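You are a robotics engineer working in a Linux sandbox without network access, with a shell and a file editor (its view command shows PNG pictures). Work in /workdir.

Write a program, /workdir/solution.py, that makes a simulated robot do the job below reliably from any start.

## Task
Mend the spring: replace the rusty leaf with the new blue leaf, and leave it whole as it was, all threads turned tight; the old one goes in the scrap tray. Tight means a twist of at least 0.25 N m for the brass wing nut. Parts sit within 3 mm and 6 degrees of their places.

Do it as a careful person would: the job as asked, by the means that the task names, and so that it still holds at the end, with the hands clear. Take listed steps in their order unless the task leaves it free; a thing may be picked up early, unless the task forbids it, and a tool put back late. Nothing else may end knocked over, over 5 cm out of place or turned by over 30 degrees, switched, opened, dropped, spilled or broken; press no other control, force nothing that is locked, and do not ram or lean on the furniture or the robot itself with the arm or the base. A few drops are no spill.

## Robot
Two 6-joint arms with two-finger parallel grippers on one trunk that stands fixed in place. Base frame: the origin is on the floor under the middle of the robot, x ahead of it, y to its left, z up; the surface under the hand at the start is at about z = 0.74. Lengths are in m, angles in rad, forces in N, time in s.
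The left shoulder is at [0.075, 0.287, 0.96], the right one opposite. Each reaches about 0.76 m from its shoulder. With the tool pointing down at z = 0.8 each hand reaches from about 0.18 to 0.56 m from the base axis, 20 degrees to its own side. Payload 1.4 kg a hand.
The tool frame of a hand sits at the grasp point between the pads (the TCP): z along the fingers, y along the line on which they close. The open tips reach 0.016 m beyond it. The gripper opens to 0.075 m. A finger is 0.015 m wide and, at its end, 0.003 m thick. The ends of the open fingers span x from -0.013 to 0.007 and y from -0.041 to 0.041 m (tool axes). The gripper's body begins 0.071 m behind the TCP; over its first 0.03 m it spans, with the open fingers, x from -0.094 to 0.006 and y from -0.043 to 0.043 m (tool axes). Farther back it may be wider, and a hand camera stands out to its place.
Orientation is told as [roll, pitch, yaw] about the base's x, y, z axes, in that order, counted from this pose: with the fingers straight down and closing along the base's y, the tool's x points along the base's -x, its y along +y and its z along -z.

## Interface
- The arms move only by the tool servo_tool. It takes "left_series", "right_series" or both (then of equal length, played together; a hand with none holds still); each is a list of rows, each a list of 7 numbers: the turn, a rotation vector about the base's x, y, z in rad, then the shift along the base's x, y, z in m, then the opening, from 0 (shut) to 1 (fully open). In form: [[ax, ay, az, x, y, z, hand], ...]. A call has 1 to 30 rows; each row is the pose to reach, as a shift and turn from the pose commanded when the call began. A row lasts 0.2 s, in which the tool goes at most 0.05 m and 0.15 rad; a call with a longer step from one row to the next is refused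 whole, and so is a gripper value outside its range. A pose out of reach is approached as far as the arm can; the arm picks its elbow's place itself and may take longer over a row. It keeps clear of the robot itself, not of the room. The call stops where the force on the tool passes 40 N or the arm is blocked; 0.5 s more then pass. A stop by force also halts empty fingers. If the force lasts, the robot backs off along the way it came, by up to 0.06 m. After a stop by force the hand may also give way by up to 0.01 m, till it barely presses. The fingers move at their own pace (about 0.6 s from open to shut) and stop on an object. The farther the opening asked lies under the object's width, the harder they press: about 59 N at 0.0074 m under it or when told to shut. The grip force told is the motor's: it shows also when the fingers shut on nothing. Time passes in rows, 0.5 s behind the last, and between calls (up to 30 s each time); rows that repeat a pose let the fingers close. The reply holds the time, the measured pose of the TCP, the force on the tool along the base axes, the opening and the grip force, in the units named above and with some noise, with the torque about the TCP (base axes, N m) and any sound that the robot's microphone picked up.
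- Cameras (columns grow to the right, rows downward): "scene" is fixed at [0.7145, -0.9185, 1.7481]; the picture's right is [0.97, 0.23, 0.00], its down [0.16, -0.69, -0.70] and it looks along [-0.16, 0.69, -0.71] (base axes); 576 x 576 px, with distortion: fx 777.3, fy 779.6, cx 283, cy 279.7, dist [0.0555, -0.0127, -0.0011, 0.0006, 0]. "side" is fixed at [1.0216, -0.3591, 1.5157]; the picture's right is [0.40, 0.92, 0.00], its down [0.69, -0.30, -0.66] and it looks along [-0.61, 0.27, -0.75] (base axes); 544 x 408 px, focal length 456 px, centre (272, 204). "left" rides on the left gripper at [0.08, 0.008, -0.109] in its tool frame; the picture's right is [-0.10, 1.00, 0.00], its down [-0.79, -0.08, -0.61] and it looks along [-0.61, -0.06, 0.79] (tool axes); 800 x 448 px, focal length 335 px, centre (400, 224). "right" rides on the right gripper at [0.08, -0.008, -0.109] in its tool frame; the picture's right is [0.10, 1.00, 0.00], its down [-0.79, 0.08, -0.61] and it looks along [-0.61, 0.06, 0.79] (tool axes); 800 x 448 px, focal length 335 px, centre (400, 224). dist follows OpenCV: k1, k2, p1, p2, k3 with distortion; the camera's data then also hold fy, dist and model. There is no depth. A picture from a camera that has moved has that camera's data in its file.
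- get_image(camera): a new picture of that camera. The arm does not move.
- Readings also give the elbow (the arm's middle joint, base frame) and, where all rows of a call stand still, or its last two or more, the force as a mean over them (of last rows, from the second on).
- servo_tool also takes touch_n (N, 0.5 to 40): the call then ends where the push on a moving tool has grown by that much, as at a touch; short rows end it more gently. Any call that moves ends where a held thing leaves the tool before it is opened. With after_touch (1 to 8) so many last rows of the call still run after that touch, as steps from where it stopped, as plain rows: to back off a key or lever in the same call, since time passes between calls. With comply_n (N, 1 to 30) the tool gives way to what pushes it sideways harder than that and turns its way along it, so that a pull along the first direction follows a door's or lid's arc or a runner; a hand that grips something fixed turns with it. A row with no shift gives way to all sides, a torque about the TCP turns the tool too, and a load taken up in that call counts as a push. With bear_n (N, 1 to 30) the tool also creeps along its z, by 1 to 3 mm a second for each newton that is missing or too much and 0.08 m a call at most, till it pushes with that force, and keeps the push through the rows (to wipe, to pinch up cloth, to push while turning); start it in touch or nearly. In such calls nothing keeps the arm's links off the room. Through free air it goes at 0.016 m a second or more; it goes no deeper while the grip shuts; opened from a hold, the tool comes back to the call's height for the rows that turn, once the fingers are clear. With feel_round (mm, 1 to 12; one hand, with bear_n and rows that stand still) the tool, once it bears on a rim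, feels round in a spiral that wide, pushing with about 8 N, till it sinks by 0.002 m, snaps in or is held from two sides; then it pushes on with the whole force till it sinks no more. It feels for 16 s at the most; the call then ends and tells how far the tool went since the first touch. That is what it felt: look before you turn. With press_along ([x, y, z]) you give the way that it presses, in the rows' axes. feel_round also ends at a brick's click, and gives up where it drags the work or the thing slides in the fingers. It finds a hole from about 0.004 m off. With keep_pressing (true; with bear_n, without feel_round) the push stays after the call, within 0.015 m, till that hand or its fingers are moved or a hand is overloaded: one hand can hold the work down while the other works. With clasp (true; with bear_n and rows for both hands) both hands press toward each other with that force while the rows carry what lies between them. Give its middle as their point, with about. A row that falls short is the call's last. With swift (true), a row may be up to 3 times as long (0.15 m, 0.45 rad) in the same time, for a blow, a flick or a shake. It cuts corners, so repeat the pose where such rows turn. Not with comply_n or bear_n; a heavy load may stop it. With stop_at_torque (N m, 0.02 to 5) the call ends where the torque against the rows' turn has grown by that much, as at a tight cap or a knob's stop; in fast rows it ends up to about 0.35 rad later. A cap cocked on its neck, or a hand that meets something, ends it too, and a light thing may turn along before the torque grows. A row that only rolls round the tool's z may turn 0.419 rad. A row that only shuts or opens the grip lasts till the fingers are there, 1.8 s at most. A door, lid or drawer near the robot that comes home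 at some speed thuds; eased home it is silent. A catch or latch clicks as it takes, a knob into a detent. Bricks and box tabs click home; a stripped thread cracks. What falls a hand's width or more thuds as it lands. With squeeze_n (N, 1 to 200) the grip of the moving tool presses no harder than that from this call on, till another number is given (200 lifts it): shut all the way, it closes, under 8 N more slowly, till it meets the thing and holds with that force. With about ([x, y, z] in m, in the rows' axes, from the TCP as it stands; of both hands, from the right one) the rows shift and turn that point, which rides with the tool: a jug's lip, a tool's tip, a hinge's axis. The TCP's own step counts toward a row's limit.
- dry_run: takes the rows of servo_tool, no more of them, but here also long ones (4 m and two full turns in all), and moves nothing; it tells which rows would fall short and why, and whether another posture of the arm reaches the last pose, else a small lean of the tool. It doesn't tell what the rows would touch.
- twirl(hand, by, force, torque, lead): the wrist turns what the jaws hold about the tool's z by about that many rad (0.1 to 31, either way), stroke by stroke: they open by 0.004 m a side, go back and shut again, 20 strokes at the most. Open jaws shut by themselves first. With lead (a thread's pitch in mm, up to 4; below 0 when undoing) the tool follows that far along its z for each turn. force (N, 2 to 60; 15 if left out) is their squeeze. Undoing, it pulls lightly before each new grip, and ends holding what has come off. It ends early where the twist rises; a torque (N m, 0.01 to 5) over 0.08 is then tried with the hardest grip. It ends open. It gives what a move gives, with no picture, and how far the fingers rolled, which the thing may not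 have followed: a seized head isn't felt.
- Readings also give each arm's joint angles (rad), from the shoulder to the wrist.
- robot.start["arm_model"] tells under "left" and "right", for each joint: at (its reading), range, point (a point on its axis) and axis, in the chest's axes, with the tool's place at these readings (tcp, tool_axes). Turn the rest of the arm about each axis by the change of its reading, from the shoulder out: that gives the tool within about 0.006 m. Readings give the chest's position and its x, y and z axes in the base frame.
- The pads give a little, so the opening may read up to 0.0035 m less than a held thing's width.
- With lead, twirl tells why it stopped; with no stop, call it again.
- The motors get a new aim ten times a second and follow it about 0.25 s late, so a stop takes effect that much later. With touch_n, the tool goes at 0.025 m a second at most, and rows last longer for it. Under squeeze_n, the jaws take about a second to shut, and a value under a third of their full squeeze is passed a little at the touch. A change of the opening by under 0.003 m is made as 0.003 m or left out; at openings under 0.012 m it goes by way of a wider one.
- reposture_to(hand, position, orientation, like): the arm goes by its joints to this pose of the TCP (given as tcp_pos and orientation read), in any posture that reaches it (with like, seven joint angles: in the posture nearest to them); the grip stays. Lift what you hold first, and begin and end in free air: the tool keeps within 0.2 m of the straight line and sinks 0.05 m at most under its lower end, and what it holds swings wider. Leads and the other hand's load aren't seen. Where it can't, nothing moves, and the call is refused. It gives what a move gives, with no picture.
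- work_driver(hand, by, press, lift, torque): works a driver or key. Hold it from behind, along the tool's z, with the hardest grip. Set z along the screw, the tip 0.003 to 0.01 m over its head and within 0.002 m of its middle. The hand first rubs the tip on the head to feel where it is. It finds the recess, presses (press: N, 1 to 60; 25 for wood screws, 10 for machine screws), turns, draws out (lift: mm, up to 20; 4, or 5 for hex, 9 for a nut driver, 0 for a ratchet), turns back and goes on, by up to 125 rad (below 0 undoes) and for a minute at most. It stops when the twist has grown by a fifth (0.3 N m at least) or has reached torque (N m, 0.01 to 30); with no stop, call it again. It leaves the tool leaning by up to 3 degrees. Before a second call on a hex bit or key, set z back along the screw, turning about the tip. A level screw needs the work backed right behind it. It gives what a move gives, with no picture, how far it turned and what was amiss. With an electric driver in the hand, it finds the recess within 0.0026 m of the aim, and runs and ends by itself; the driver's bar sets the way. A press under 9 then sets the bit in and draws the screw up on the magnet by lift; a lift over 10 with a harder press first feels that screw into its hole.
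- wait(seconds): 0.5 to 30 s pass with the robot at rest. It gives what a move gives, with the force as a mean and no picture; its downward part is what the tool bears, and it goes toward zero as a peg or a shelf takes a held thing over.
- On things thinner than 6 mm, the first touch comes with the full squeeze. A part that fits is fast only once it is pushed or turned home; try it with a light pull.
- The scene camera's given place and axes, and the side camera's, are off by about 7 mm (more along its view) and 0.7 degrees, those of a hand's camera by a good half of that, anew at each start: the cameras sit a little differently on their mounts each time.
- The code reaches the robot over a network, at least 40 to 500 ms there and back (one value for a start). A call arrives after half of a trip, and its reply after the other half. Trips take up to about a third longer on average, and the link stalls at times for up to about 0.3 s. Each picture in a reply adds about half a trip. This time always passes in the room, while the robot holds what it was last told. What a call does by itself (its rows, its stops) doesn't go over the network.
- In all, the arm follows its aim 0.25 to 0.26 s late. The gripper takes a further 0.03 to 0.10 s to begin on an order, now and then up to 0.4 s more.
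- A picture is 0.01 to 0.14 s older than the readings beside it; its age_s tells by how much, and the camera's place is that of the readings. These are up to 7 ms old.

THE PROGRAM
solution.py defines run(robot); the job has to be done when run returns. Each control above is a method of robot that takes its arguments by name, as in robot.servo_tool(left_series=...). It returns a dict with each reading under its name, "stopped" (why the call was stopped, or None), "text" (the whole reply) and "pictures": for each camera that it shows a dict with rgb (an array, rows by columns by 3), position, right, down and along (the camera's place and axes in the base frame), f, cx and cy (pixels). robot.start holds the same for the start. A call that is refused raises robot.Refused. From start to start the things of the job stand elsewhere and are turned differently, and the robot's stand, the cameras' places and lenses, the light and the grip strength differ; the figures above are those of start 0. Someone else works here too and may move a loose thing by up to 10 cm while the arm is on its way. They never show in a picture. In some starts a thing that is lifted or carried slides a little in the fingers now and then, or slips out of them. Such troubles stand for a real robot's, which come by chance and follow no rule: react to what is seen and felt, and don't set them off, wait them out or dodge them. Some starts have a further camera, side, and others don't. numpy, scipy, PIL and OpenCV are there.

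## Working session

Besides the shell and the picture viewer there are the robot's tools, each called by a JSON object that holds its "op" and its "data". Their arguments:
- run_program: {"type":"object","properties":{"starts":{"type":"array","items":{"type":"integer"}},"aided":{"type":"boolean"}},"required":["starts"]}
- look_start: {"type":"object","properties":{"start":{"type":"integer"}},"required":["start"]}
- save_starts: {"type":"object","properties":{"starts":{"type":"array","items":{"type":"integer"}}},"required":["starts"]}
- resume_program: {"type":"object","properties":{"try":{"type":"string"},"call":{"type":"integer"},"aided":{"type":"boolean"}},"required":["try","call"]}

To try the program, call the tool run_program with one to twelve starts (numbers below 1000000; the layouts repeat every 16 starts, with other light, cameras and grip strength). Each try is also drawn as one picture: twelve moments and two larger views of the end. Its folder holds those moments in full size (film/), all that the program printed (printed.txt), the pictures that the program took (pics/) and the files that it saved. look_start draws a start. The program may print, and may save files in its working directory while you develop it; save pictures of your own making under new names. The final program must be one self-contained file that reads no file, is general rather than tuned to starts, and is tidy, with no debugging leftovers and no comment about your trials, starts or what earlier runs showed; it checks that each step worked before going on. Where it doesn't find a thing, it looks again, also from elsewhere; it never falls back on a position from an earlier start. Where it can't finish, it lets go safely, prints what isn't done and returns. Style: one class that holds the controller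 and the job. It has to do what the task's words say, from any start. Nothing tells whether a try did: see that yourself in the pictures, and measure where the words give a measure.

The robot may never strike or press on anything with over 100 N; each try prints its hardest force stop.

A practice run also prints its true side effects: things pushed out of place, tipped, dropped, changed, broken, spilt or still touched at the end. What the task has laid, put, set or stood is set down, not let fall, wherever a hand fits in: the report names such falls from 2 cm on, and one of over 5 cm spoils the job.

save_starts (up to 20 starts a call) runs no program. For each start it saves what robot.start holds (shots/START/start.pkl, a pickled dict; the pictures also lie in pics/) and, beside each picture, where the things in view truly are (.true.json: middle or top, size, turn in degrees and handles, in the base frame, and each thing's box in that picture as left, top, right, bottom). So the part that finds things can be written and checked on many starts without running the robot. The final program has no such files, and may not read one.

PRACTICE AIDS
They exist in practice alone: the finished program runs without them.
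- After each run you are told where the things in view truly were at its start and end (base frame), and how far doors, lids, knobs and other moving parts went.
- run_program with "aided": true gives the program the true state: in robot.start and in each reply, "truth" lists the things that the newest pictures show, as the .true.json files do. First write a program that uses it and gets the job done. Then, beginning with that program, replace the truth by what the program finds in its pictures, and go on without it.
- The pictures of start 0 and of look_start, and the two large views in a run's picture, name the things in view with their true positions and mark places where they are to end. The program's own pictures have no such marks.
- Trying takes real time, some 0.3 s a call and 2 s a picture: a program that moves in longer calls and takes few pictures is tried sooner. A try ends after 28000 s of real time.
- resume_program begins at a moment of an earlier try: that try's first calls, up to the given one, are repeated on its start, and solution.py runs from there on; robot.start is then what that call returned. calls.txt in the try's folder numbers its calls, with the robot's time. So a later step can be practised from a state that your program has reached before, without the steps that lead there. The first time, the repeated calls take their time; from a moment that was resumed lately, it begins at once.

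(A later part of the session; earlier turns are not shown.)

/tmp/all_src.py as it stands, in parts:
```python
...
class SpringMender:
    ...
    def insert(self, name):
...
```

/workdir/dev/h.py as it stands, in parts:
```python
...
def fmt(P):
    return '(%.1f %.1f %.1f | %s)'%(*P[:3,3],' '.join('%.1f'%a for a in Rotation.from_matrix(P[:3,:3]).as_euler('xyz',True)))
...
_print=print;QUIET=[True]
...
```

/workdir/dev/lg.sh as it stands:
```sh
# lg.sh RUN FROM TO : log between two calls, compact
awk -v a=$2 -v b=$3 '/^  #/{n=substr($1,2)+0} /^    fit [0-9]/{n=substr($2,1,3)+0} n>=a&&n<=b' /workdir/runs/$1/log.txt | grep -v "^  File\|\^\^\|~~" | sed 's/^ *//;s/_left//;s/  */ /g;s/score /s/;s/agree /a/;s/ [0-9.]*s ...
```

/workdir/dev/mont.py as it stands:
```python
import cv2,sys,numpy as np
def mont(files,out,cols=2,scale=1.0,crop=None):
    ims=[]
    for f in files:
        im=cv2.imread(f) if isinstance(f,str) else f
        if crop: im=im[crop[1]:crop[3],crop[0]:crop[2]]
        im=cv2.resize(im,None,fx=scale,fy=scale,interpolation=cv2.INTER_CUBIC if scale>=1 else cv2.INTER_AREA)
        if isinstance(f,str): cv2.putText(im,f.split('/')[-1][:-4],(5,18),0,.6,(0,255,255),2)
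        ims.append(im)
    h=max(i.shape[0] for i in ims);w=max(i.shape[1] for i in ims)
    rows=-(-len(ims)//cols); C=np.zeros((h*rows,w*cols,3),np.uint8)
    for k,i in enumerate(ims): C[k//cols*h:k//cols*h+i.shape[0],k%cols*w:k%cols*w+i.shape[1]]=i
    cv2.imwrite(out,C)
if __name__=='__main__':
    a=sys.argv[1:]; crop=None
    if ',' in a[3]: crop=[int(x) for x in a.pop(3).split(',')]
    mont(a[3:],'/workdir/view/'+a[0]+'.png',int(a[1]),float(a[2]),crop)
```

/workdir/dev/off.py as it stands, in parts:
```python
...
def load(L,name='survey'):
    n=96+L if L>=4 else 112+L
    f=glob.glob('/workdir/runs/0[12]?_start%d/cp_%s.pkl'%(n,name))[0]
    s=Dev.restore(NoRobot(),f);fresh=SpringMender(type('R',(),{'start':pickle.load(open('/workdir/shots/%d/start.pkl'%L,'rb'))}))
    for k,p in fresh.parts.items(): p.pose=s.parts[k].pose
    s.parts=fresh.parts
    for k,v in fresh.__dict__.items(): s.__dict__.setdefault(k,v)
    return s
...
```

```bash
cd /workdir; sh dev/lg.sh 032_start208 279 292 | cut -c1-170; grep -n "held thing left" runs/032_start208/printed.txt runs/032_start208/log.txt | cut -c1-420 | head -3
```

```text
#279 t626 r -> (148 -445 266) off [0.1 2.1 -0.4 | 0.35 -0.46 -0.13] F [ 1. 1. -0.] M [-0. -0.03 -0.04] w 52.9 
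#280 t630 l -> (-170 -99 95) off [1.5 -0.4 1.1 | 0.13 -0.33 0.10] F [-1. 0. 3.] M [0. 0.07 0. ] w 52.9 
fit 281 stand n 472 s0.83 a0.86 [0.1 -4.1 1.4 | -0.52 0.48 0.23]
fit 281 blue leaf n 257 s0.98 a0.96 [-0.0 0.5 -0.0 | -0.01 -0.17 0.10]
meas blue leaf True (-169.7 -98.6 17.4 | -0.0 -0.2 -5.3) 
#282 t632 l -> (-170 -99 49) off [0.9 0.6 0.9 | -0.07 -0.34 -0.02] F [-0. 0. 2.] M [0.05 0.05 0.01] w 52.9 
fit 283 stand n 610 s0.85 a0.76 [-0.4 -1.4 0.1 | -0.02 0.43 0.46]
fit 283 blue leaf n 297 s0.97 a0.85 [3.5 -0.4 -0.3 | -0.02 0.14 -0.28]
meas blue leaf True (-166.2 -99.4 17.1 | -0.0 0.1 -5.6) 
#284 t634 l -> (-167 -99 25) off [-0.1 1.4 -0.6 | -0.00 -0.05 0.01] F [-2. 1. 1.] M [-0.01 0.01 -0.08] w 52.9 
#285 open left 0 -> 34.7 f 58
#286 t638 l -> (-169 -99 59) off [12.5 -0.3 8.2 | 0.12 -2.69 -0.22] F [-0. -0. 0.] M [ 0.01 -0. 0.02] w 0.0 stopped in row 9 (left hand): the held thi
!! #286 Traceback (most recent call last):
try: action()
print('=== step',k,title);step();s.checkpoint(str(k+1));_print('%d:#%d'%(k,s.robot.n),end=' ');s.dump()
hand, goal = self.fetch(name)
self.lift_out(hand)
self.move(hand, (part.way_out if part.fitted else shift(z=35)) @ self.tool(hand), stride=5.0)
self.press(hand, *(goals[-1:] if misses else goals), stride=stride)
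require(not stop, stop)
raise RuntimeError(trouble)
RuntimeError: stopped in row 9 (left hand): the held thing left the tool; the commanded pose is now the measured one

Trouble: stopped in row 9 (left hand): the held thing left the tool; the commanded pose is now the measured one
#288 open left 53 -> 52.9 f 0
#289 t643 l -> (-154 -99 103) off [0.9 -0.1 0.6 | 0.08 -0.26 -0.08] F [ 0. 1. -2.] M [-0.04 -0.03 -0.04] w 52.9 
=== step 7 put on the blue leaf
#290 t646 l -> (-70 -20 210) off [1.4 0.0 -0.8 | -0.05 -0.05 -0.09] F [-5. -1. -2.] M [-0. -0.03 -0.03] w 52.9 
fit 291 stand n 622 s0.90 a0.87 [-0.8 1.7 -0.2 | 0.02 -0.18 0.31]
#292 t650 l -> (-266 37 253) off [0.7 -0.9 1.2 | -0.29 -0.21 0.01] F [ 3. -0. 1.] M [-0.03 -0.03 0.05] w 52.9 
runs/032_start208/printed.txt:1:0:#13 1:#13 2:#28 3:#42 [#47 the nut is not well between the fingers] 4:#186 5:#202 [#222 the rusty leaf doesn't come down] [#236 the rusty leaf doesn't come down] [#250 the rusty leaf doesn't come down] 6:#278 [#286 stopped in row 9 (left hand): the held thing left the tool; the commanded pose is now the ] [#349 the blue leaf doesn't come down] [#363 stopped in row 8 (left hand): the 
runs/032_start208/log.txt:443:  #286 t638 l -> (-169 -99 59) off [12.5 -0.3 8.2 | 0.12 -2.69 -0.22] F [-0. -0.  0.] M [ 0.01 -0.    0.02] w 0.0 stopped in row 9 (left hand): the held thing left the tool; the commanded pose is now the measured one
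runs/032_start208/log.txt:468:RuntimeError: stopped in row 9 (left hand): the held thing left the tool; the commanded pose is now the measured one
```

```bash
cd /workdir; sh dev/lg.sh 032_start208 49 58 | cut -c1-130; cat > /tmp/a.py <<'EOF'
import pickle,sys
sys.path.insert(0,'/workdir/dev')
from h import *
from h import _print
n,d=pickle.load(open(sys.argv[1],'rb'));_print(d['strokes'].hand,d['strokes'].low,d['strokes'].high,fmt(d['strokes'].grip))
for k,p in d['parts'].items(): _print(k,p.pose is not None and fmt(p.pose),p.spot is not None and fmt(p.spot))
EOF
python3 /tmp/a.py runs/032_start208/cp_4.pkl; python3 dev/mont.py a 2 0.42 runs/032_start208/ov_045_left.jpg runs/032_start208/ov_052_left.jpg runs/032_start208/ov_210_left.jpg runs/032_start208/ov_283_left.jpg; ls runs/032_start208/ov_05*
```

```text
#49 open left 62 -> 62.2 f 0
#50 t135 l -> (-1 -0 143) off [-0.7 -0.3 -3.4 | 0.03 0.26 -0.11] F [-0. -0. -2.] M [ 0.03 -0.05 0.05] w 62.2 
=== step 4 take off the nut
#51 t137 l -> (-2 0 135) off [-2.4 -0.3 -6.6 | -0.17 0.75 0.02] F [-3. -0. -2.] M [-0. -0.03 0.01] w 62.2 
#52 t138 l -> (-2 0 135) off [-0.8 0.0 -1.1 | -0.08 0.46 -0.06] F [-1. 0. -1.] M [-0.04 -0.05 0. ] w 62.2 
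fit 053 stand n 739 s0.87 a0.89 [0.2 0.2 0.8 | 0.10 -0.17 0.01]
fit 053 nut n 157 s0.93 a0.84 [0.0 0.1 0.3 | 0.23 0.47 1.00]
meas nut True (0.0 0.1 92.2 | 0.2 0.5 -0.4) 
#54 t141 l -> (-2 1 111) off [2.0 0.9 4.1 | 0.03 -0.32 -0.12] F [1. 0. 2.] M [-0.01 0.01 -0.03] w 62.2 
#55 t142 l -> (-2 1 111) off [-0.2 -0.6 -1.9 | 0.01 0.03 -0.15] F [1. 1. 2.] M [-0.02 0.04 -0.04] w 62.2 
#56 t144 l -> (-2 1 111) off [-1.0 1.2 -0.9 | 0.09 0.09 0.27] F [-2. -1. -2.] M [-0.04 0. -0.05] w 62.2 
#57 t145 l -> (-2 1 111) off [0.4 -0.3 1.3 | -0.08 -0.07 0.11] F [-3. 0. -0.] M [-0.03 -0.04 0.02] w 62.2 
#58 t147 l -> (-2 1 111) off [0.2 0.2 0.2 | -0.09 -0.08 0.11] F [0. 1. 1.] M [-0.03 0.06 0.02] w 62.2 
left -80 100 (-1.7 0.0 19.3 | 180.0 15.0 180.0)
stand (0.0 0.0 0.0 | 0.0 0.0 0.0) False
rusty leaf (0.0 0.0 84.0 | 0.0 0.0 0.0) (-42.0 -180.0 17.4 | 0.0 0.0 0.0)
short leaf (0.0 0.0 92.0 | 0.0 0.0 0.0) (-28.0 96.0 11.2 | 0.0 0.0 0.0)
blue leaf (-169.7 -99.2 17.4 | -0.0 -0.0 -5.4) False
nut (0.0 0.0 92.0 | 0.0 0.0 0.0) (-154.0 96.0 0.0 | 0.0 0.0 75.0)
left pin (16.5 -107.4 6.9 | 0.3 -0.0 -76.0) False
right pin (-16.6 -82.3 6.9 | 0.3 -0.0 -75.6) False
tray (270.9 -133.1 -0.4 | 0.5 -0.3 0.6) False
runs/032_start208/ov_053_left.jpg[ WARN:0@0.015] global loadsave.cpp:275 findDecoder imread_('runs/032_start208/ov_052_left.jpg'): can't open/read file: check file path/integrity
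Traceback (most recent call last):
  File "/workdir/dev/mont.py", line 17, in <module>
    mont(a[3:],'/workdir/view/'+a[0]+'.png',int(a[1]),float(a[2]),crop)
    ~~~~^^^^^^^^^^^^^^^^^^^^^^^^^^^^^^^^^^^^^^^^^^^^^^^^^^^^^^^^^^^^^^^
  File "/workdir/dev/mont.py", line 7, in mont
    im=cv2.resize(im,None,fx=scale,fy=scale,interpolation=cv2.INTER_CUBIC if scale>=1 else cv2.INTER_AREA)
cv2.error: OpenCV(4.12.0) /io/opencv/modules/imgproc/src/resize.cpp:4208: error: (-215:Assertion failed) !ssize.empty() in function 'resize'
```

View /workdir/view/a.png

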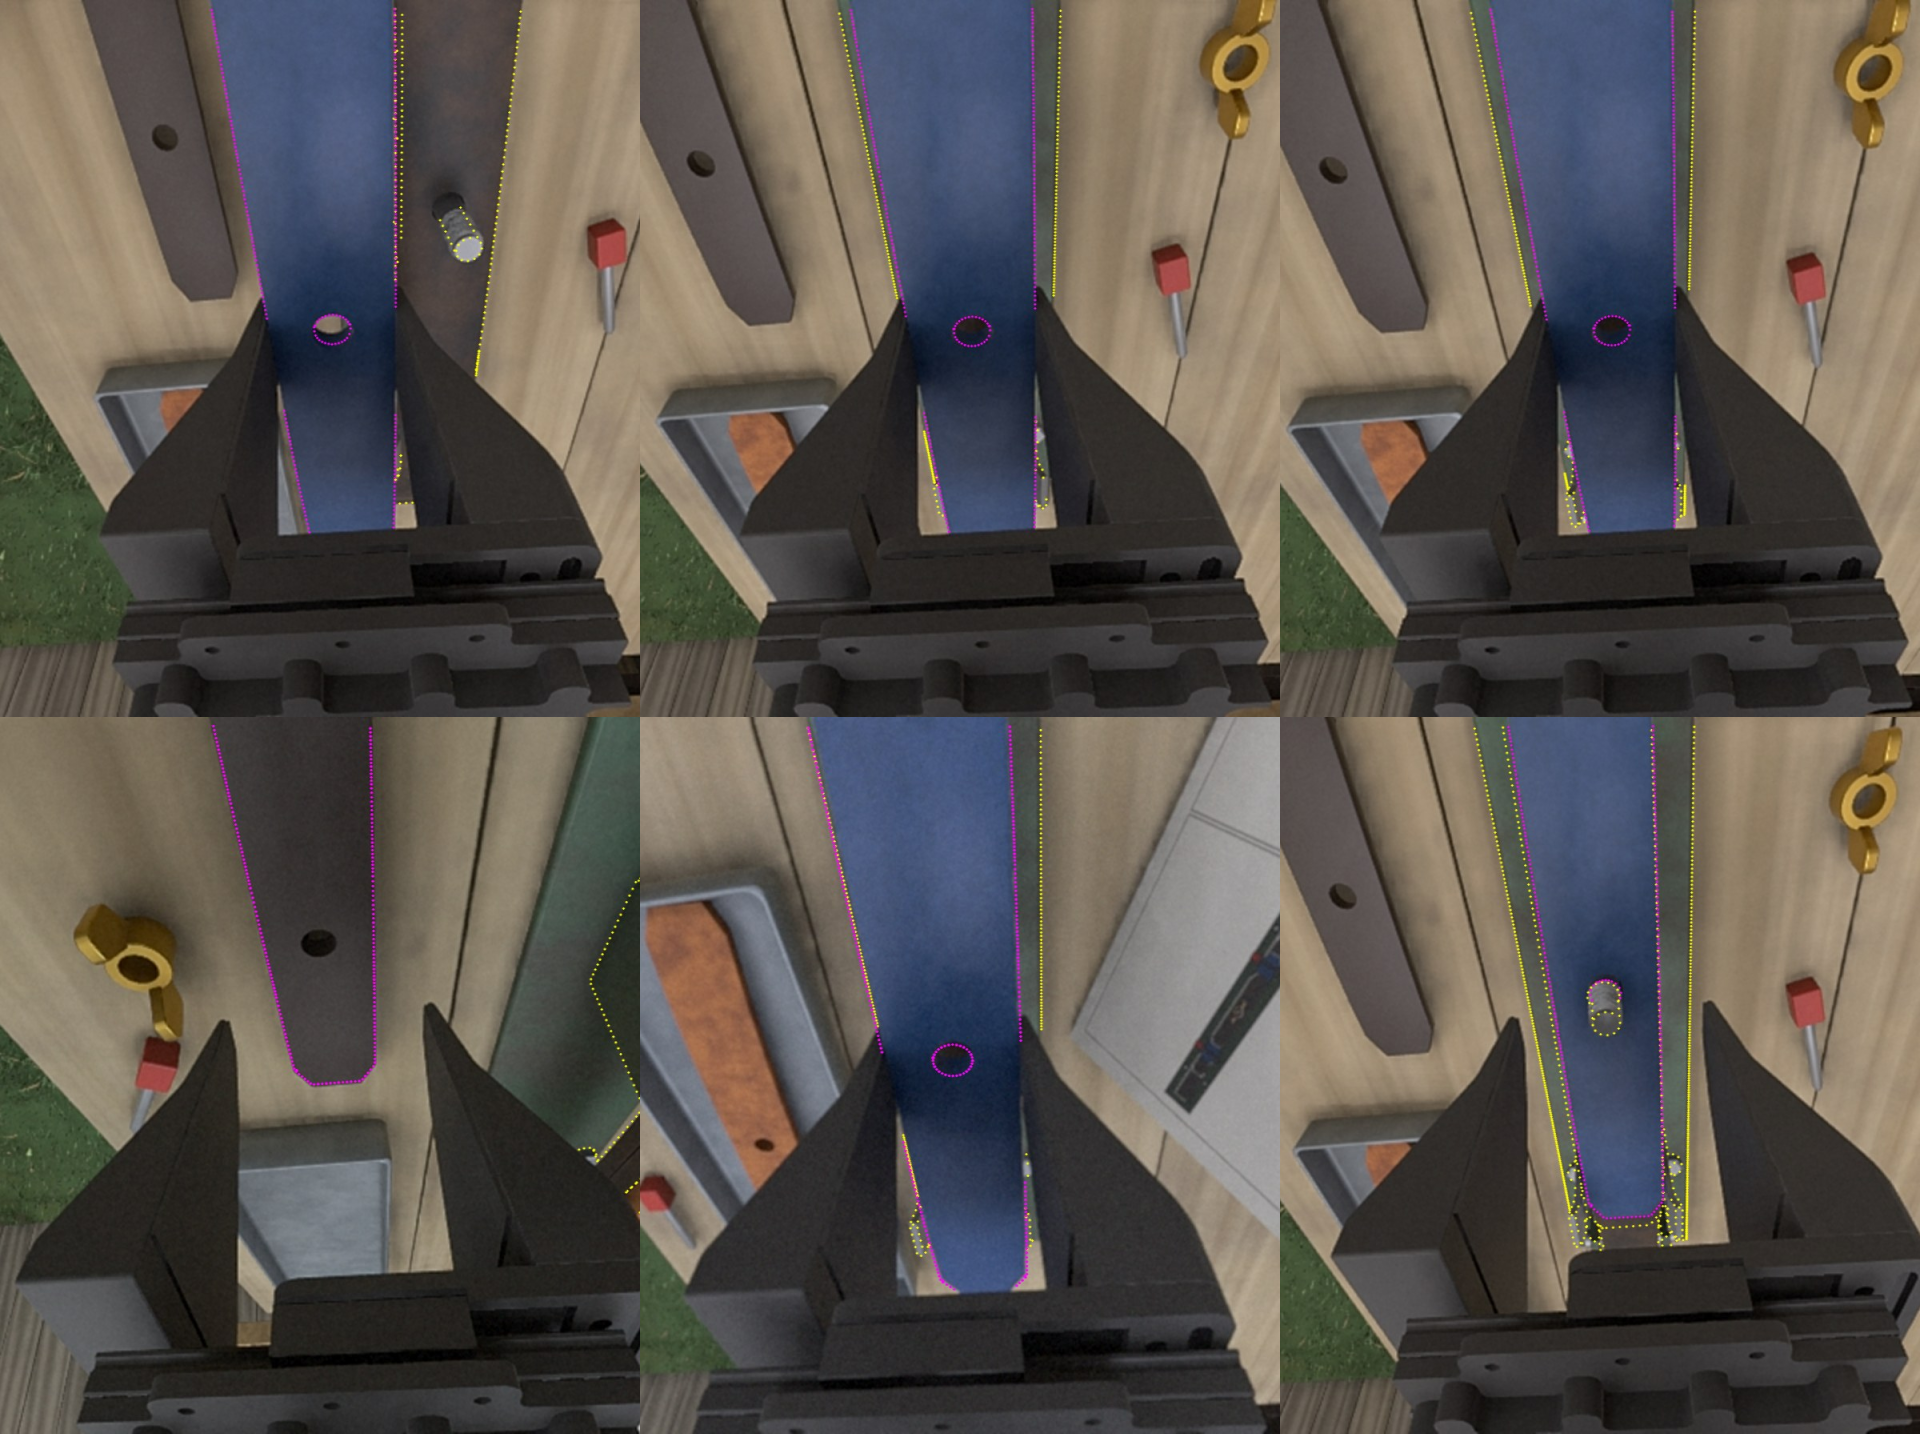

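```bash
cd /workdir; cat > dev/lg.sh <<'EOF'
# lg.sh RUN FROM TO : log between two calls, compact
awk -v a=$2 -v b=$3 '/^  #/{n=substr($1,2)+0} /^    fit [0-9]/{n=substr($2,1,3)+0; if(length($2)>9&&substr($2,4,1)!="_")n=substr($2,1,4)+0} n>=a&&n<=b' /workdir/runs/$1/log.txt | grep "^  #\|^    fit\|^    meas\|^Trouble\|^===\|^  plan" | sed 's/^ *//;s/_left//;s/  */ /g;s/score /s/;s/agree /a/;s/ [0-9.]*s$//;s/ t[0-9]* / /;s/ M \[[^]]*\]//;s/\([0-9]\)\.\([] ]\)/\1\2/g;s/ | [-0-9. ]*\] F/] F/' | cut -c1-${4:-130}
EOF
sh dev/lg.sh 032_start208 310 350 | tail -32;echo; sh dev/lg.sh 032_start208 425 436
```

```text
#325 l -> (-2 0 123) off [2.0 0.6 2.5] F [ 4 1 -3] w 35.0 
#326 l -> (-1 0 124) off [0.8 0.1 1.1] F [ 4 1 -2] w 35.0 
#327 l -> (-2 -1 123) off [0.2 -0.4 1.3] F [ 4 1 -2] w 35.0 
#328 l -> (-2 1 123) off [0.2 -0.0 2.2] F [ 6 1 -3] w 35.0 
#329 l -> (-2 1 125) off [-0.9 0.2 0.1] F [-3 -1 -7] w 35.0 
fit 330 stand n 108 s0.94 a0.95 [-0.6 -0.3 2.5 | -0.14 -0.05 0.13]
fit 330 blue leaf n 289 s0.94 a0.95 [0.1 -0.1 0.0 | -0.18 -0.26 -0.14]
meas blue leaf True (-0.9 1.0 118.5 | -0.1 0.0 0.1) in hand (-0.6 -0.1 7.0 | 179.8 -9.5 -179.9)
#331 l -> (-4 0 128) off [1.2 0.2 -1.8] F [ 4 1 -6] w 35.0 
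fit 332 stand n 107 s0.92 a0.95 [-0.4 -1.4 3.8 | -0.01 0.31 0.13]
fit 332 blue leaf n 284 s0.94 a0.87 [1.6 0.1 1.5 | -0.34 0.54 -0.04]
meas blue leaf True (3.0 0.3 118.7 | -0.4 0.6 -0.0) in hand (-4.0 -0.1 8.1 | 179.5 -10.1 -179.8)
#333 l -> (-5 0 122) off [3.5 -0.1 3.3] F [ 8 1 -5] w 35.0 
#334 l -> (-5 0 122) off [2.8 0.7 2.6] F [ 3 1 -2] w 35.0 
#335 l -> (-5 0 122) off [2.7 0.1 2.4] F [ 3 0 -3] w 35.0 
#336 l -> (-5 0 122) off [2.7 0.1 2.3] F [-0 -0 -4] w 35.0 
#337 l -> (-5 0 122) off [-1.1 -0.0 0.9] F [-5 -1 -6] w 35.0 
#338 l -> (-5 0 121) off [-0.2 -0.6 -1.6] F [ 4 0 -5] w 35.0 
#339 l -> (-5 -0 118) off [0.0 -0.7 -0.7] F [-0 0 -5] w 35.0 
#340 l -> (-5 0 116) off [-0.5 0.1 1.1] F [-3 -2 -6] w 35.0 
#341 l -> (-5 -0 116) off [0.0 -0.4 1.0] F [-3 -0 -4] w 35.0 
#342 l -> (-6 0 115) off [0.5 0.5 0.2] F [ 2 0 -5] w 35.0 
#343 l -> (-5 1 115) off [0.1 -0.3 -0.1] F [ 2 0 -4] w 35.0 
fit 344 stand n 142 s0.92 a0.93 [-2.9 -0.4 3.5 | -0.07 -0.02 0.13]
fit 344 blue leaf n 273 s0.96 a0.85 [-0.5 0.2 0.5 | -1.16 0.02 0.13]
meas blue leaf True (-1.8 0.1 106.5 | -1.0 -0.6 0.2) in hand (-1.8 -0.1 8.7 | 178.7 -9.6 -180.0)
#345 l -> (-3 -0 108) off [-0.5 -1.5 2.3] F [-5 -0 -5] w 35.0 
#346 l -> (-3 -0 103) off [-1.0 -0.1 3.9] F [-3 -1 -2] w 35.0 
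#347 l -> (-3 -0 100) off [-0.5 -0.6 6.6] F [2 0 2] w 35.0 
#348 l -> (-3 -0 100) off [-0.4 -0.5 6.8] F [6 0 3] w 35.0 
#349 l -> (-3 -0 99) off [-0.6 -0.7 6.7] F [ 3 -1 1] w 35.0 
Trouble: the blue leaf doesn't come down

#425 l -> (-4 -0 101) off [1.0 -0.6 1.3] F [-3 -1 0] w 34.7 
#426 l -> (-4 -0 101) off [0.7 0.6 1.3] F [-2 -1 -0] w 34.7 
#427 l -> (-4 -0 101) off [1.0 -0.3 1.2] F [-1 1 2] w 34.7 
#428 l -> (-4 -0 101) off [0.9 0.4 1.4] F [ 3 -0 2] w 34.7 
#429 l -> (-4 -0 101) off [1.1 -0.5 1.2] F [2 1 3] w 34.7 
#430 l -> (-4 -0 101) off [0.7 0.5 1.2] F [-1 -0 2] w 34.7 
#431 l -> (-4 -0 101) off [1.0 -0.1 0.9] F [-2 -0 2] w 34.7 
#432 l -> (-4 -0 97) off [1.1 1.2 4.8] F [-0 -0 5] w 34.7 
#433 open left 53 -> 52.9 f 0
#434 l -> (-2 1 137) off [0.1 0.4 -1.8] F [-0 0 -2] w 52.9 
fit 435 stand n 293 s0.87 a0.58 [-2.1 0.3 0.2 | 0.64 -0.71 0.23]
fit 435 short leaf n 224 s0.97 a0.89 [1.2 0.8 2.1 | -0.60 0.72 -0.70]
meas short leaf True (1.2 0.8 94.1 | -0.6 0.7 -0.6) 
Trouble: the short leaf doesn't sit in its place
```

```bash
cd /workdir; sh dev/lg.sh 032_start208 605 657
```

```text
#605 l -> (-342 97 262) off [1.2 1.9 0.8] F [2 2 1] w 62.2 
#606 r -> (17 -107 89) off [1.5 1.3 -1.1] F [ 1 -1 1] w 30.8 
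fit 607_right stand n 854 s0.86 a0.51 [-1.1 1.4 -0.5 | -0.08 -0.17 -0.03]
fit 607_right left pin n 113 s0.96 a0.79 [-0.8 0.4 -0.1 | 0.22 -0.03 0.01]
meas left pin True (16.6 -106.5 6.9 | 0.2 -0.0 -76.0) 
#608 r -> (17 -106 43) off [1.1 1.6 0.4] F [-0 -1 1] w 30.8 
fit 609_right stand n 846 s0.80 a0.50 [2.4 1.6 0.1 | -0.83 -0.01 0.17]
fit 609_right left pin n 109 s0.96 a0.82 [1.8 -1.2 -0.2 | 0.20 0.01 0.30]
meas left pin True (15.9 -108.6 6.8 | 0.2 0.0 -75.7) 
#610 r -> (16 -109 19) off [0.8 0.7 0.0] F [-0 -2 2] w 30.8 
#611 open right 0 -> 12.9 f 59
#612 r -> (17 -108 54) off [-0.5 0.5 -4.3] F [ 1 0 -3] w 12.9 
#613 r -> (-108 -104 97) off [2.2 0.1 0.9] F [-0 -0 2] w 12.9 
#614 r -> (-108 -95 97) off [0.4 -1.2 -1.6] F [-0 -4 -1] w 12.9 
fit 615_right stand n 1429 s0.89 a0.66 [-0.4 -0.1 1.0 | -0.33 0.23 0.12]
fit 615_right left pin n 66 s0.87 a0.77 [-0.2 0.7 1.1 | -0.55 -0.16 -0.11]
meas left pin True (-107.1 -95.6 83.0 | -0.0 -0.4 -0.2) in hand (5.9 0.2 9.4 | 149.4 0.2 -90.0)
#616 r -> (-108 -91 96) off [2.2 -0.3 -2.4] F [ 0 -4 -1] w 12.9 
#617 r -> (-108 -90 96) off [2.1 -0.0 -0.4] F [-1 -3 -1] w 12.9 
#618 r -> (-108 -89 96) off [0.7 -0.3 -0.2] F [ 0 -3 -1] w 12.9 
#619 r -> (-108 -87 96) off [-0.1 -0.2 -0.6] F [ 1 -4 -2] w 12.9 
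#620 r -> (-108 -86 95) off [1.2 -0.7 -0.5] F [ 1 -3 0] w 12.9 
#621 r -> (-108 -85 96) off [0.9 -0.3 -0.7] F [ 0 -5 0] w 12.9 
#622 r -> (-107 -84 96) off [0.6 -0.4 -1.0] F [ 1 -3 -0] w 12.9 
#623 r -> (-108 -83 95) off [0.3 0.2 -0.4] F [-0 -3 0] w 12.9 
#624 r -> (-108 -82 96) off [0.5 -1.0 -1.8] F [ 1 -2 -1] w 12.9 
#625 r -> (-107 -82 95) off [0.5 -0.7 -0.1] F [ 1 -4 0] w 12.9 
#626 r -> (-106 -82 95) off [0.1 0.0 0.1] F [-0 -1 -0] w 12.9 
fit 627_right stand n 1488 s0.87 a0.66 [1.4 0.4 0.5 | -0.10 -0.06 -0.26]
fit 627_right left pin n 50 s0.85 a0.90 [-0.1 0.7 1.2 | -2.72 0.05 0.60]
meas left pin True (-107.5 -82.5 83.7 | -2.3 0.2 0.8) in hand (6.0 0.1 9.3 | 147.2 -0.4 -90.5)
#628 r -> (-108 -75 96) off [-0.6 -3.4 -2.6] F [ 0 0 -0] w 12.9 
#629 r -> (-108 -71 96) off [0.3 -2.4 -2.7] F [ 0 -4 -0] w 12.9 
#630 r -> (-108 -67 96) off [0.6 -2.8 -2.8] F [-0 -3 -1] w 12.9 
#631 r -> (-108 -63 96) off [0.1 -1.7 -2.3] F [-0 -5 -2] w 12.9 
#632 r -> (-108 -57 96) off [0.4 -1.9 -2.2] F [-1 -4 -1] w 12.9 
#633 r -> (-108 -53 96) off [0.1 -2.4 -2.2] F [-1 -4 -1] w 12.9 
#634 r -> (-108 -53 96) off [-0.0 -1.5 -2.3] F [ 0 -4 -1] w 12.9 
#635 r -> (-108 -53 96) off [-0.2 -1.6 -1.8] F [-0 -2 -3] w 12.9 
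#636 r -> (-108 -53 96) off [0.5 -1.7 -1.9] F [ 0 2 -3] w 12.9 
#637 r -> (-108 -53 96) off [-0.4 -1.3 -2.0] F [ 0 0 -2] w 12.9 
#638 r -> (-108 -53 96) off [0.4 -0.5 -1.9] F [-1 4 -3] w 12.9 
#639 r -> (-108 -51 96) off [0.4 -2.5 -2.4] F [ 0 -4 0] w 12.9 
#640 r -> (-108 -50 95) off [0.0 -1.5 -2.3] F [ 0 -4 -1] w 12.9 
#641 r -> (-108 -49 96) off [-0.1 -2.0 -2.5] F [-1 -4 -1] w 12.9 
#642 r -> (-108 -48 95) off [0.0 -2.9 -1.6] F [-0 -2 -1] w 12.9 
#643 r -> (-108 -48 96) off [0.5 -2.7 -1.8] F [ 1 -3 -2] w 12.9 
#644 r -> (-107 -47 96) off [-0.2 -2.2 -2.3] F [-1 1 -2] w 12.9 
#645 r -> (-108 -47 95) off [0.5 -1.9 -1.2] F [-0 -4 -2] w 12.9 
#646 r -> (-108 -41 96) off [-0.1 1.1 -2.4] F [ 1 -6 -4] w 12.9 
#647 r -> (-108 -40 93) off [0.5 -0.8 -0.4] F [-1 -5 -1] w 12.9 
#648 open right 31 -> 30.8 f 0
#649 r -> (-106 -31 133) off [2.0 1.0 -1.8] F [-0 -0 -2] w 30.8 
#650 r -> (-153 -40 145) off [-2.0 23.6 -3.4] F [-1 4 1] w 30.8 
#651 r -> (-153 -40 145) off [-3.8 24.4 -3.7] F [-0 4 0] w 30.8 
#652 r -> (-153 -40 145) off [-4.5 26.0 2.3] F [-0 -2 -0] w 30.8 
Trouble: something is in the right hand's way
#654 r -> (-158 -13 182) off [-0.2 10.6 -0.4] F [ 0 -1 -1] w 30.8 
#655 r -> (-158 -13 182) off [-1.2 14.6 17.0] F [ 1 -4 0] w 30.8 
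#656 r -> (-158 -13 182) off [-1.6 11.5 -10.1] F [-1 3 -1] w 30.8 
Trouble: something is in the right hand's way
```

```bash
cd /workdir; sh dev/lg.sh 032_start209 264 277; echo; sh dev/lg.sh 032_start209 495 519 | cut -c1-100
```

```text
fit 264 stand n 201 s0.89 a0.91 [-0.5 -0.2 0.5 | 0.32 -0.21 0.30]
fit 264 short leaf n 238 s0.94 a0.89 [-0.5 -0.0 -0.1 | -0.29 -0.17 0.22]
meas short leaf True (0.3 0.3 106.0 | -0.2 0.5 -0.1) in hand (1.3 -0.0 6.0 | 179.7 -9.6 179.8)
#265 l -> (0 -0 105) off [0.9 0.7 3.0] F [ 2 2 -2] w 34.8 
#266 l -> (0 -0 101) off [-0.0 0.3 2.0] F [ 0 -0 -2] w 34.8 
#267 l -> (0 -0 100) off [0.0 0.6 2.8] F [-3 -2 -1] w 34.8 
#268 l -> (0 -0 100) off [0.5 -0.0 2.7] F [-3 -2 -1] w 34.8 
#269 l -> (0 -0 100) off [-0.1 0.8 2.5] F [-1 -1 3] w 34.8 
#270 l -> (0 -0 100) off [0.7 -0.2 2.4] F [-2 -0 2] w 34.8 
#271 l -> (0 -0 100) off [0.2 0.2 2.7] F [-3 -2 3] w 34.8 
#272 l -> (0 -0 100) off [-0.1 1.0 2.6] F [-1 -1 3] w 34.8 
#273 l -> (0 -0 100) off [0.6 -0.1 2.4] F [-1 0 5] w 34.8 
Trouble: the short leaf doesn't come down
#275 open left 53 -> 52.9 f 0
#276 l -> (4 2 136) off [-0.4 -0.3 -2.1] F [-0 -1 -2] w 52.9 
=== step 8 put on the short leaf
#277 l -> (0 -0 131) off [1.1 0.2 0.7] F [2 0 2] w 52.9 

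#495 l -> (108 -83 97) off [0.1 -0.2 -0.0] F [-3 -0 -0] w 12.9 
fit 496 stand n 1485 s0.89 a0.82 [0.0 0.4 0.3 | -0.08 -0.03 0.06]
fit 496 right pin n 48 s0.86 a0.90 [0.2 0.3 0.3 | -2.43 -0.05 -0.95]
meas right pin True (108.0 -83.0 84.8 | -2.2 -0.3 -0.5) in hand (5.5 -0.2 10.5 | 147.5 0.5 -89.2)
#497 l -> (108 -76 96) off [0.6 -4.1 -0.7] F [-2 -1 -1] w 12.9 
#498 l -> (108 -74 96) off [0.6 -3.0 -1.5] F [-3 -1 -0] w 12.9 
#499 l -> (108 -70 96) off [0.5 0.7 -1.6] F [-1 -1 -3] w 12.9 
#500 l -> (108 -62 96) off [0.3 -3.5 -1.7] F [-2 -2 -2] w 12.9 
#501 l -> (108 -58 96) off [0.3 -1.0 -1.1] F [-1 -1 -3] w 12.9 
#502 l -> (108 -54 96) off [0.2 -1.5 -0.8] F [-1 -1 -2] w 12.9 
#503 l -> (108 -54 96) off [-0.1 -1.3 -0.7] F [ 2 -1 -2] w 12.9 
#504 l -> (108 -54 96) off [0.0 -1.0 -0.8] F [ 3 -0 -2] w 12.9 
#505 l -> (108 -52 96) off [-0.1 -2.6 -1.1] F [-2 -0 -2] w 12.9 
#506 l -> (108 -52 96) off [0.2 -2.5 -1.0] F [ 2 -1 -0] w 12.9 
#507 l -> (108 -51 97) off [0.0 -2.2 -1.0] F [-0 -0 -2] w 12.9 
#508 l -> (108 -50 96) off [-0.1 -2.0 -0.6] F [-0 -1 -1] w 12.9 
#509 l -> (107 -49 96) off [0.8 -2.4 -0.9] F [-1 -1 -2] w 12.9 
#510 l -> (108 -49 97) off [-0.4 -1.6 -1.4] F [-3 -2 -2] w 12.9 
#511 l -> (108 -47 96) off [-0.2 -0.9 -1.3] F [ 5 -1 -2] w 12.9 
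#512 l -> (107 -45 97) off [0.3 -2.7 -2.1] F [ 3 -1 -3] w 12.9 
#513 l -> (108 -42 96) off [0.2 2.7 -0.4] F [-1 -8 -1] w 12.9 
#514 l -> (108 -39 96) off [-0.1 -1.3 0.1] F [-3 -5 -2] w 12.9 
#515 open left 31 -> 30.9 f 0
#516 l -> (104 -27 134) off [-1.4 -0.6 -1.6] F [-1 -0 -2] w 30.9 
#517 l -> (63 -40 145) off [0.6 0.8 0.2] F [ 3 1 -1] w 30.9 
fit 518 stand n 666 s0.84 a0.74 [-0.3 0.7 -0.1 | -0.01 -0.23 0.26]
fit 518 right pin n 102 s0.93 a0.93 [0.2 -2.2 -0.0 | 0.84 -8.52 1.10]
meas right pin True (108.2 -42.0 82.4 | 2.6 -8.6 0.8) 
Trouble: the right pin is not home
```

```bash
cd /workdir; sh dev/lg.sh 032_start213 42 48; echo; sh dev/lg.sh 032_start213 398 440 
```

```text
#42 l -> (-265 90 262) off [0.0 1.0 1.9] F [ 1 1 -0] w 31.0 
#43 r -> (108 -41 119) off [-1.0 0.6 1.1] F [-0 1 1] w 31.4 
fit 044_right stand n 1709 s0.86 a0.69 [0.8 7.7 5.7 | 0.50 -0.68 -0.20]
fit 044_right right pin n 69 s0.98 a0.93 [0.0 0.9 0.0 | -0.23 0.79 0.22]
meas right pin True (108.0 -40.3 82.5 | 1.6 0.8 0.2) 
#45 r -> (108 -40 95) off [0.2 -3.3 -2.2] F [-1 -4 1] w 31.4 
#46 r -> (108 -40 95) off [-0.2 1.8 -0.6] F [-1 -4 0] w 31.4 
#47 open right 0 -> 15.8 f 56
Trouble: the right pin is not well between the fingers

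#398 open left 0 -> 12.9 f 56
#399 l -> (-72 -165 54) off [-0.6 1.5 -0.1] F [-1 -0 -2] w 12.9 
#400 l -> (-108 -104 96) off [0.7 -1.7 -0.4] F [-0 0 2] w 12.9 
#401 l -> (-108 -95 96) off [-0.1 -0.6 -0.6] F [ 3 -1 -2] w 12.9 
fit 402 stand n 1449 s0.88 a0.59 [-0.3 2.0 -0.6 | -0.08 -0.04 0.17]
fit 402 left pin n 74 s0.92 a0.78 [0.0 0.4 0.4 | -0.18 -0.09 -0.35]
meas left pin True (-107.6 -98.0 84.3 | -0.3 -0.1 -0.6) in hand (5.7 -0.0 10.1 | 154.8 0.2 -89.7)
#403 l -> (-108 -93 96) off [-0.0 -0.2 0.2] F [ 2 -1 -1] w 12.9 
#404 l -> (-108 -91 96) off [-1.1 0.1 -0.0] F [-2 -0 -0] w 12.9 
#405 l -> (-108 -89 96) off [-0.7 -0.5 -0.7] F [-2 -0 -1] w 12.9 
#406 l -> (-108 -88 96) off [1.3 0.7 0.1] F [ 1 -1 -2] w 12.9 
#407 l -> (-108 -86 96) off [0.8 -0.6 0.6] F [ 3 -3 -0] w 12.9 
#408 l -> (-108 -85 96) off [-1.0 0.1 -0.7] F [-1 -0 0] w 12.9 
#409 l -> (-109 -83 96) off [-0.1 -0.3 -0.3] F [ 1 -1 -1] w 12.9 
#410 l -> (-107 -82 96) off [-1.4 0.0 -0.7] F [-0 -1 -0] w 12.9 
#411 l -> (-109 -82 96) off [-0.1 0.5 -0.0] F [-1 -0 0] w 12.9 
fit 412 stand n 1495 s0.89 a0.59 [0.1 0.5 -0.3 | 0.06 0.09 0.10]
fit 412 left pin n 54 s0.91 a0.85 [0.1 0.4 0.5 | -3.53 -0.15 -1.22]
meas left pin True (-108.6 -82.7 83.9 | -3.4 0.1 -1.0) in hand (5.7 -0.1 9.9 | 151.5 0.7 -89.0)
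#413 l -> (-108 -75 96) off [0.6 -3.6 -1.2] F [-1 2 -1] w 12.9 
#414 l -> (-108 -71 96) off [-0.0 -3.5 -1.5] F [ 1 -1 -2] w 12.9 
#415 l -> (-108 -68 96) off [-0.0 -1.9 -1.5] F [ 3 -1 -2] w 12.9 
#416 l -> (-108 -63 96) off [-0.3 0.1 -1.2] F [ 1 -0 -3] w 12.9 
#417 l -> (-108 -56 96) off [-0.3 -1.5 -0.9] F [ 2 -2 -3] w 12.9 
#418 l -> (-108 -53 96) off [-0.4 -1.0 -0.9] F [ 3 -2 -4] w 12.9 
#419 l -> (-108 -51 96) off [-0.3 -1.5 -0.8] F [ 1 -1 -3] w 12.9 
#420 l -> (-108 -49 96) off [-0.1 -0.4 -0.7] F [ 1 -1 -3] w 12.9 
#421 l -> (-108 -47 96) off [-0.3 -2.3 -0.7] F [ 1 -2 -3] w 12.9 
#422 l -> (-108 -46 96) off [-0.7 -2.8 0.1] F [ 3 -2 -2] w 12.9 
#423 l -> (-109 -46 96) off [0.3 -3.1 -0.5] F [-2 -3 0] w 12.9 
#424 l -> (-108 -46 96) off [-0.8 -2.8 -0.7] F [-3 -2 -1] w 12.9 
#425 l -> (-108 -46 95) off [-0.3 -2.9 0.4] F [-0 -3 -0] w 12.9 
#426 l -> (-108 -41 96) off [-1.5 -5.9 -0.2] F [ 2 -12 0] w 12.9 
#427 l -> (-110 -47 96) off [0.9 -0.4 -0.6] F [ 3 -2 -2] w 12.9 
#428 open left 31 -> 31.0 f 0
#429 l -> (-110 -38 132) off [0.5 0.5 0.9] F [-0 -1 -2] w 31.0 
#430 l -> (-153 -40 145) off [1.5 -0.2 1.3] F [ 2 -0 -0] w 31.0 
fit 431 stand n 852 s0.82 a0.67 [1.3 0.6 -0.6 | -0.16 0.09 0.28]
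fit 431 left pin n 104 s0.88 a0.82 [0.0 -2.5 -0.2 | 0.83 -0.60 0.43]
meas left pin True (-108.0 -50.3 82.3 | 2.6 -0.6 0.4) 
Trouble: the left pin is not home
#433 l -> (-153 -41 182) off [-0.4 0.5 0.3] F [ 1 -1 -2] w 31.0 
=== step 10 put in the left pin
#434 l -> (-108 -49 119) off [0.6 -0.3 -0.2] F [ 1 -0 2] w 31.0 
fit 435 stand n 1675 s0.89 a0.61 [0.1 -0.8 -0.6 | 0.38 0.05 -0.05]
fit 435 left pin n 118 s0.95 a0.81 [-0.1 1.3 -0.0 | 0.25 0.46 0.76]
meas left pin True (-108.1 -48.9 82.5 | 2.1 0.4 0.8) 
#436 l -> (-108 -48 95) off [-0.8 -0.5 -1.1] F [-0 -1 1] w 31.0 
#437 l -> (-108 -48 95) off [-1.4 -0.3 -1.0] F [-3 1 0] w 31.0 
#438 l -> (-108 -48 95) off [0.8 0.6 0.9] F [ 0 -1 -0] w 31.0 
#439 open left 0 -> 12.9 f 56
#440 l -> (-107 -113 97) off [-1.1 0.6 -1.3] F [-2 2 0] w 12.9 
```

```bash
cd /workdir; python3 dev/mont.py a 3 1.0 620,230,1060,560 runs/032_start209/ov_518_left.jpg runs/032_start209/ov_561_left.jpg runs/032_start209/ov_496_left.jpg; grep -n "meas .* pin" runs/032_start209/log.txt runs/032_start214/log.txt | grep -v "in hand" | grep " 8[0-9]\.[0-9] |" | cut -c10-110;  sh dev/lg.sh 032_start214 704 726
```

```text
start209/log.txt:48:    meas left pin True (-108.0 -40.9 82.7 | 2.3 -0.9 -0.1) 
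start209/log.txt:71:    meas right pin True (108.0 -40.4 82.5 | 1.2 0.2 -0.3) 
start209/log.txt:628:    meas left pin True (-108.5 -41.8 81.8 | 2.3 -3.5 0.4) 
start209/log.txt:685:    meas right pin True (108.2 -42.0 82.4 | 2.6 -8.6 0.8) 
start209/log.txt:707:    meas right pin True (107.4 -41.0 82.4 | 0.2 -8.0 -0.6) 
start209/log.txt:751:    meas right pin True (108.2 -41.8 82.2 | 2.3 -0.2 1.2) 
start214/log.txt:49:    meas left pin True (-108.0 -40.6 82.5 | 1.4 1.0 0.3) 
start214/log.txt:72:    meas right pin True (108.0 -40.3 82.4 | 1.3 -0.2 0.0) 
start214/log.txt:932:    meas left pin True (-107.6 -41.6 82.6 | 1.5 1.0 0.6) 
#704 r -> (-153 -40 145) off [-0.6 1.4 3.7] F [ 2 -8 -2] w 30.8 
fit 705_right stand n 669 s0.80 a0.72 [1.8 0.8 2.8 | -0.44 0.20 0.16]
fit 705_right left pin n 83 s0.90 a0.92 [0.4 -0.4 0.1 | -0.29 0.99 0.62]
meas left pin True (-107.6 -41.6 82.6 | 1.5 1.0 0.6) 
=== step 11 put in the right pin
#706 r -> (70 -85 89) off [1.0 0.3 -2.8] F [-0 -1 -0] w 30.8 
fit 707_right stand n 1041 s0.69 a0.28 [-2.5 2.1 -3.2 | -0.23 0.61 0.16]
fit 707_right right pin n 127 s0.55 a0.06 [-12.6 4.2 0.0 | 0.00 0.00 11.41]
meas right pin False (70.6 -84.7 7.0 | 0.0 0.0 75.1) 
Trouble: the right pin is not where it was
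#709 r -> (72 -84 121) off [0.1 0.8 -1.4] F [-1 -0 -2] w 30.8 
=== step 11 put in the right pin
#710 r -> (159 -420 261) off [2.7 1.4 3.3] F [2 1 2] w 30.8 
#711 l -> (-70 -20 210) off [2.1 -1.4 1.3] F [-7 -0 -2] w 61.6 
fit 712 stand n 871 s0.85 a0.74 [-0.1 -2.0 -1.2 | 0.13 -0.23 -0.14]
#713 l -> (-280 40 251) off [-0.5 -0.4 0.7] F [2 1 1] w 61.6 
fit 714 stand n 410 s0.84 a0.75 [3.1 -0.6 -1.1 | 0.17 0.52 -0.18]
#716 l -> (-372 103 250) off [-1.0 0.6 0.6] F [0 4 2] w 61.6 
fit 717 stand n 0 s0.00 a0.00 [0.0 0.0 0.0 | 0.00 0.00 0.00]
#718 l -> (-358 96 261) off [0.4 0.2 1.4] F [ 0 1 -1] w 61.6 
fit 719_scene stand n 646 s0.73 a0.48 [-3.7 0.8 12.7 | -0.03 1.22 0.27]
fit 720_right stand n 676 s0.81 a0.66 [-1.0 0.2 -3.6 | 0.22 -0.10 -0.20]
fit 721 stand n 875 s0.80 a0.73 [0.3 -0.4 -1.4 | 0.03 -0.08 0.03]
fit 722_side stand n 325 s0.70 a0.46 [-0.6 24.2 4.6 | 0.64 0.29 -0.26]
fit 721 right pin n 50 s0.87 a0.82 [-0.3 -2.3 0.0 | 0.02 -0.01 -0.09]
meas right pin True (68.7 -84.1 7.0 | 0.0 -0.0 75.9) 
#723 r -> (68 -84 89) off [1.7 3.2 3.3] F [0 1 1] w 30.8 
fit 724_right stand n 1011 s0.70 a0.31 [-3.2 2.8 -3.7 | -0.04 0.74 0.58]
fit 724_right right pin n 144 s0.55 a0.03 [-3.9 -12.3 -0.0 | -0.00 -0.00 9.78]
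meas right pin False (68.7 -84.1 7.0 | 0.0 0.0 75.9) 
Trouble: the right pin is not where it was
#726 r -> (70 -81 127) off [-0.3 -0.4 -1.9] F [ 1 -0 -2] w 30.8 
=== step 11 put in the right pin
```

View /workdir/view/a.png

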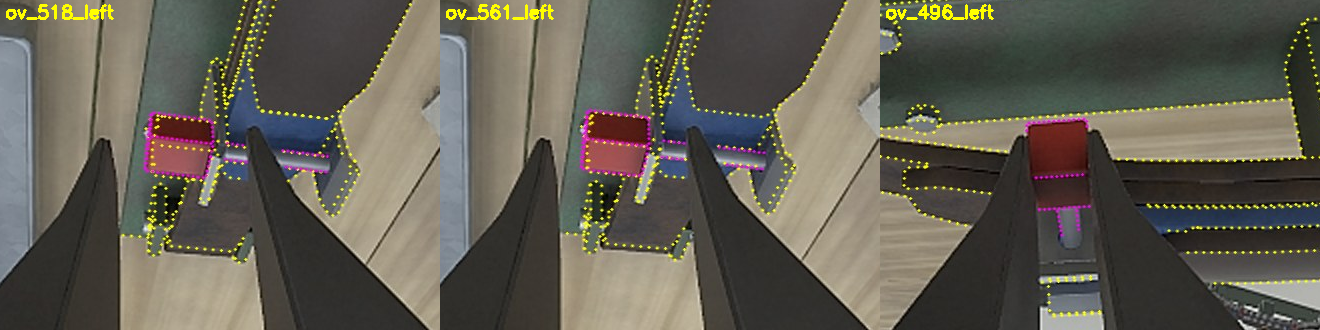

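```bash
cd /workdir; python3 dev/mont.py a 2 0.45 runs/032_start214/ov_707_right.jpg runs/032_start214/ov_720_right.jpg;  sh dev/lg.sh 032_start214 245 254; sh dev/lg.sh 032_start214 326 340;  sh dev/lg.sh 032_start213 520 531
```

```text
fit 245 stand n 828 s0.81 a0.74 [-0.6 -3.2 0.4 | -0.36 0.13 0.03]
fit 245 blue leaf n 219 s0.97 a0.97 [-4.6 -0.7 -0.0 | -0.00 -0.06 0.14]
meas blue leaf True (-183.3 -122.6 17.4 | -0.0 -0.1 -24.0) 
#246 l -> (-187 -121 49) off [-0.0 0.1 1.7] F [-0 0 2] w 52.7 
fit 247 stand n 760 s0.79 a0.52 [1.4 -1.0 2.5 | 0.55 0.96 0.30]
fit 247 blue leaf n 257 s0.95 a0.83 [2.9 -0.6 -0.9 | 0.00 0.08 -0.14]
meas blue leaf True (-181.0 -124.3 16.5 | 0.0 0.1 -24.1) 
#248 l -> (-185 -123 24) off [-0.5 0.4 -0.6] F [-3 1 2] w 52.7 
#249 open left 0 -> 34.8 f 57
#250 l -> (-182 -122 60) off [-1.3 0.5 0.2] F [-0 -1 -7] w 34.8 
#251 l -> (-4 -45 137) off [-100.0 -60.3 -22.8] F [ 0 -1 -0] w 0.0 stopped in row 4 (left hand): the held thing left the tool; the
Trouble: stopped in row 4 (left hand): the held thing left the tool; the commanded pose is now the measured one
#253 open left 53 -> 53.2 f 0
#254 l -> (-106 -106 149) off [0.2 -0.2 -1.7] F [ 0 -0 -3] w 53.2 
=== step 7 put on the blue leaf
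fit 326 stand n 0 s0.00 a0.00 [0.0 0.0 0.0 | 0.00 0.00 0.00]
fit 326 short leaf n 196 s0.93 a0.92 [28.3 -2.8 0.4 | -0.02 -0.49 -0.22]
meas short leaf True (-149.5 191.1 11.6 | -0.0 -0.5 59.8) 
#327 l -> (-154 184 89) off [0.8 -0.7 1.1] F [ 0 -0 1] w 52.9 
fit 328 stand n 0 s0.00 a0.00 [0.0 0.0 0.0 | 0.00 0.00 0.00]
fit 328 short leaf n 159 s0.94 a0.98 [-1.9 0.1 0.3 | -0.01 -0.68 0.09]
meas short leaf True (-150.5 189.6 11.5 | -0.0 -0.7 59.9) 
#329 l -> (-155 182 43) off [-0.2 -0.3 -0.1] F [0 0 2] w 52.9 
fit 330 stand n 0 s0.00 a0.00 [0.0 0.0 0.0 | 0.00 0.00 0.00]
fit 330 short leaf n 217 s0.96 a0.96 [-0.7 0.2 0.4 | -0.02 -0.64 -0.01]
meas short leaf True (-151.0 189.1 11.6 | -0.0 -0.6 59.9) 
#331 l -> (-155 182 19) off [0.3 0.7 -0.4] F [0 0 2] w 52.9 
#332 open left 0 -> 34.8 f 57
#333 l -> (-154 183 53) off [-3.2 -2.8 -3.0] F [-1 0 -6] w 34.8 
#334 l -> (-8 -45 136) off [-8.9 62.3 10.4] F [-3 9 0] w 34.8 
#335 l -> (-8 -45 136) off [-8.3 59.3 9.6] F [-7 7 1] w 34.8 
#336 l -> (-8 -45 136) off [-7.5 57.3 9.0] F [-5 8 1] w 34.8 
Trouble: something is in the left hand's way
#338 l -> (-15 12 160) off [-4.6 -2.1 -3.7] F [-1 4 -5] w 34.8 
#339 l -> (-35 -106 53) off [-1.4 -0.8 0.7] F [-2 1 0] w 34.8 
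#340 l -> (-35 -106 47) off [-2.3 -0.2 0.4] F [ 0 0 -1] w 34.8 
#520 l -> (-107 -49 94) off [0.6 -0.8 -0.3] F [-0 0 1] w 22.8 
#521 open left 0 -> 12.9 f 56
#522 l -> (-91 -129 25) off [-16.4 81.5 60.7] F [ 0 -1 5] w 12.5 stopped in row 9 (left hand): the force on the tool passed its li
Trouble: stopped in row 9 (left hand): the force on the tool passed its limit at 45 N (the readings are from after the stop); the 
#524 open left 23 -> 22.8 f 0
#525 l -> (-108 -48 119) off [-3.9 -0.3 -4.9] F [ 3 -0 -2] w 22.8 
=== step 10 put in the left pin
#527 l -> (-107 -52 111) off [-2.6 0.6 -5.0] F [ 0 -0 3] w 30.7 
#528 l -> (-107 -52 111) off [-2.9 -0.8 -4.5] F [-3 -0 -1] w 30.7 
#529 l -> (-107 -52 111) off [-1.4 -0.5 -3.1] F [-2 2 -0] w 30.7 
fit 530 stand n 1647 s0.86 a0.59 [-0.1 0.3 0.1 | 0.13 0.30 0.28]
fit 530 left pin n 97 s0.82 a0.37 [-1.2 -5.6 -0.3 | 0.76 -1.33 0.54]
meas left pin False (-108.0 -53.0 82.5 | 1.8 0.0 0.0) 
fit 530 left pin n 133 s0.94 a0.47 [-1.8 -17.6 -0.1 | 11.21 -1.66 -1.33]
meas left pin True (-109.8 -70.6 81.9 | 13.0 -1.5 -1.5) 
Trouble: no hand can get at the left pin
```

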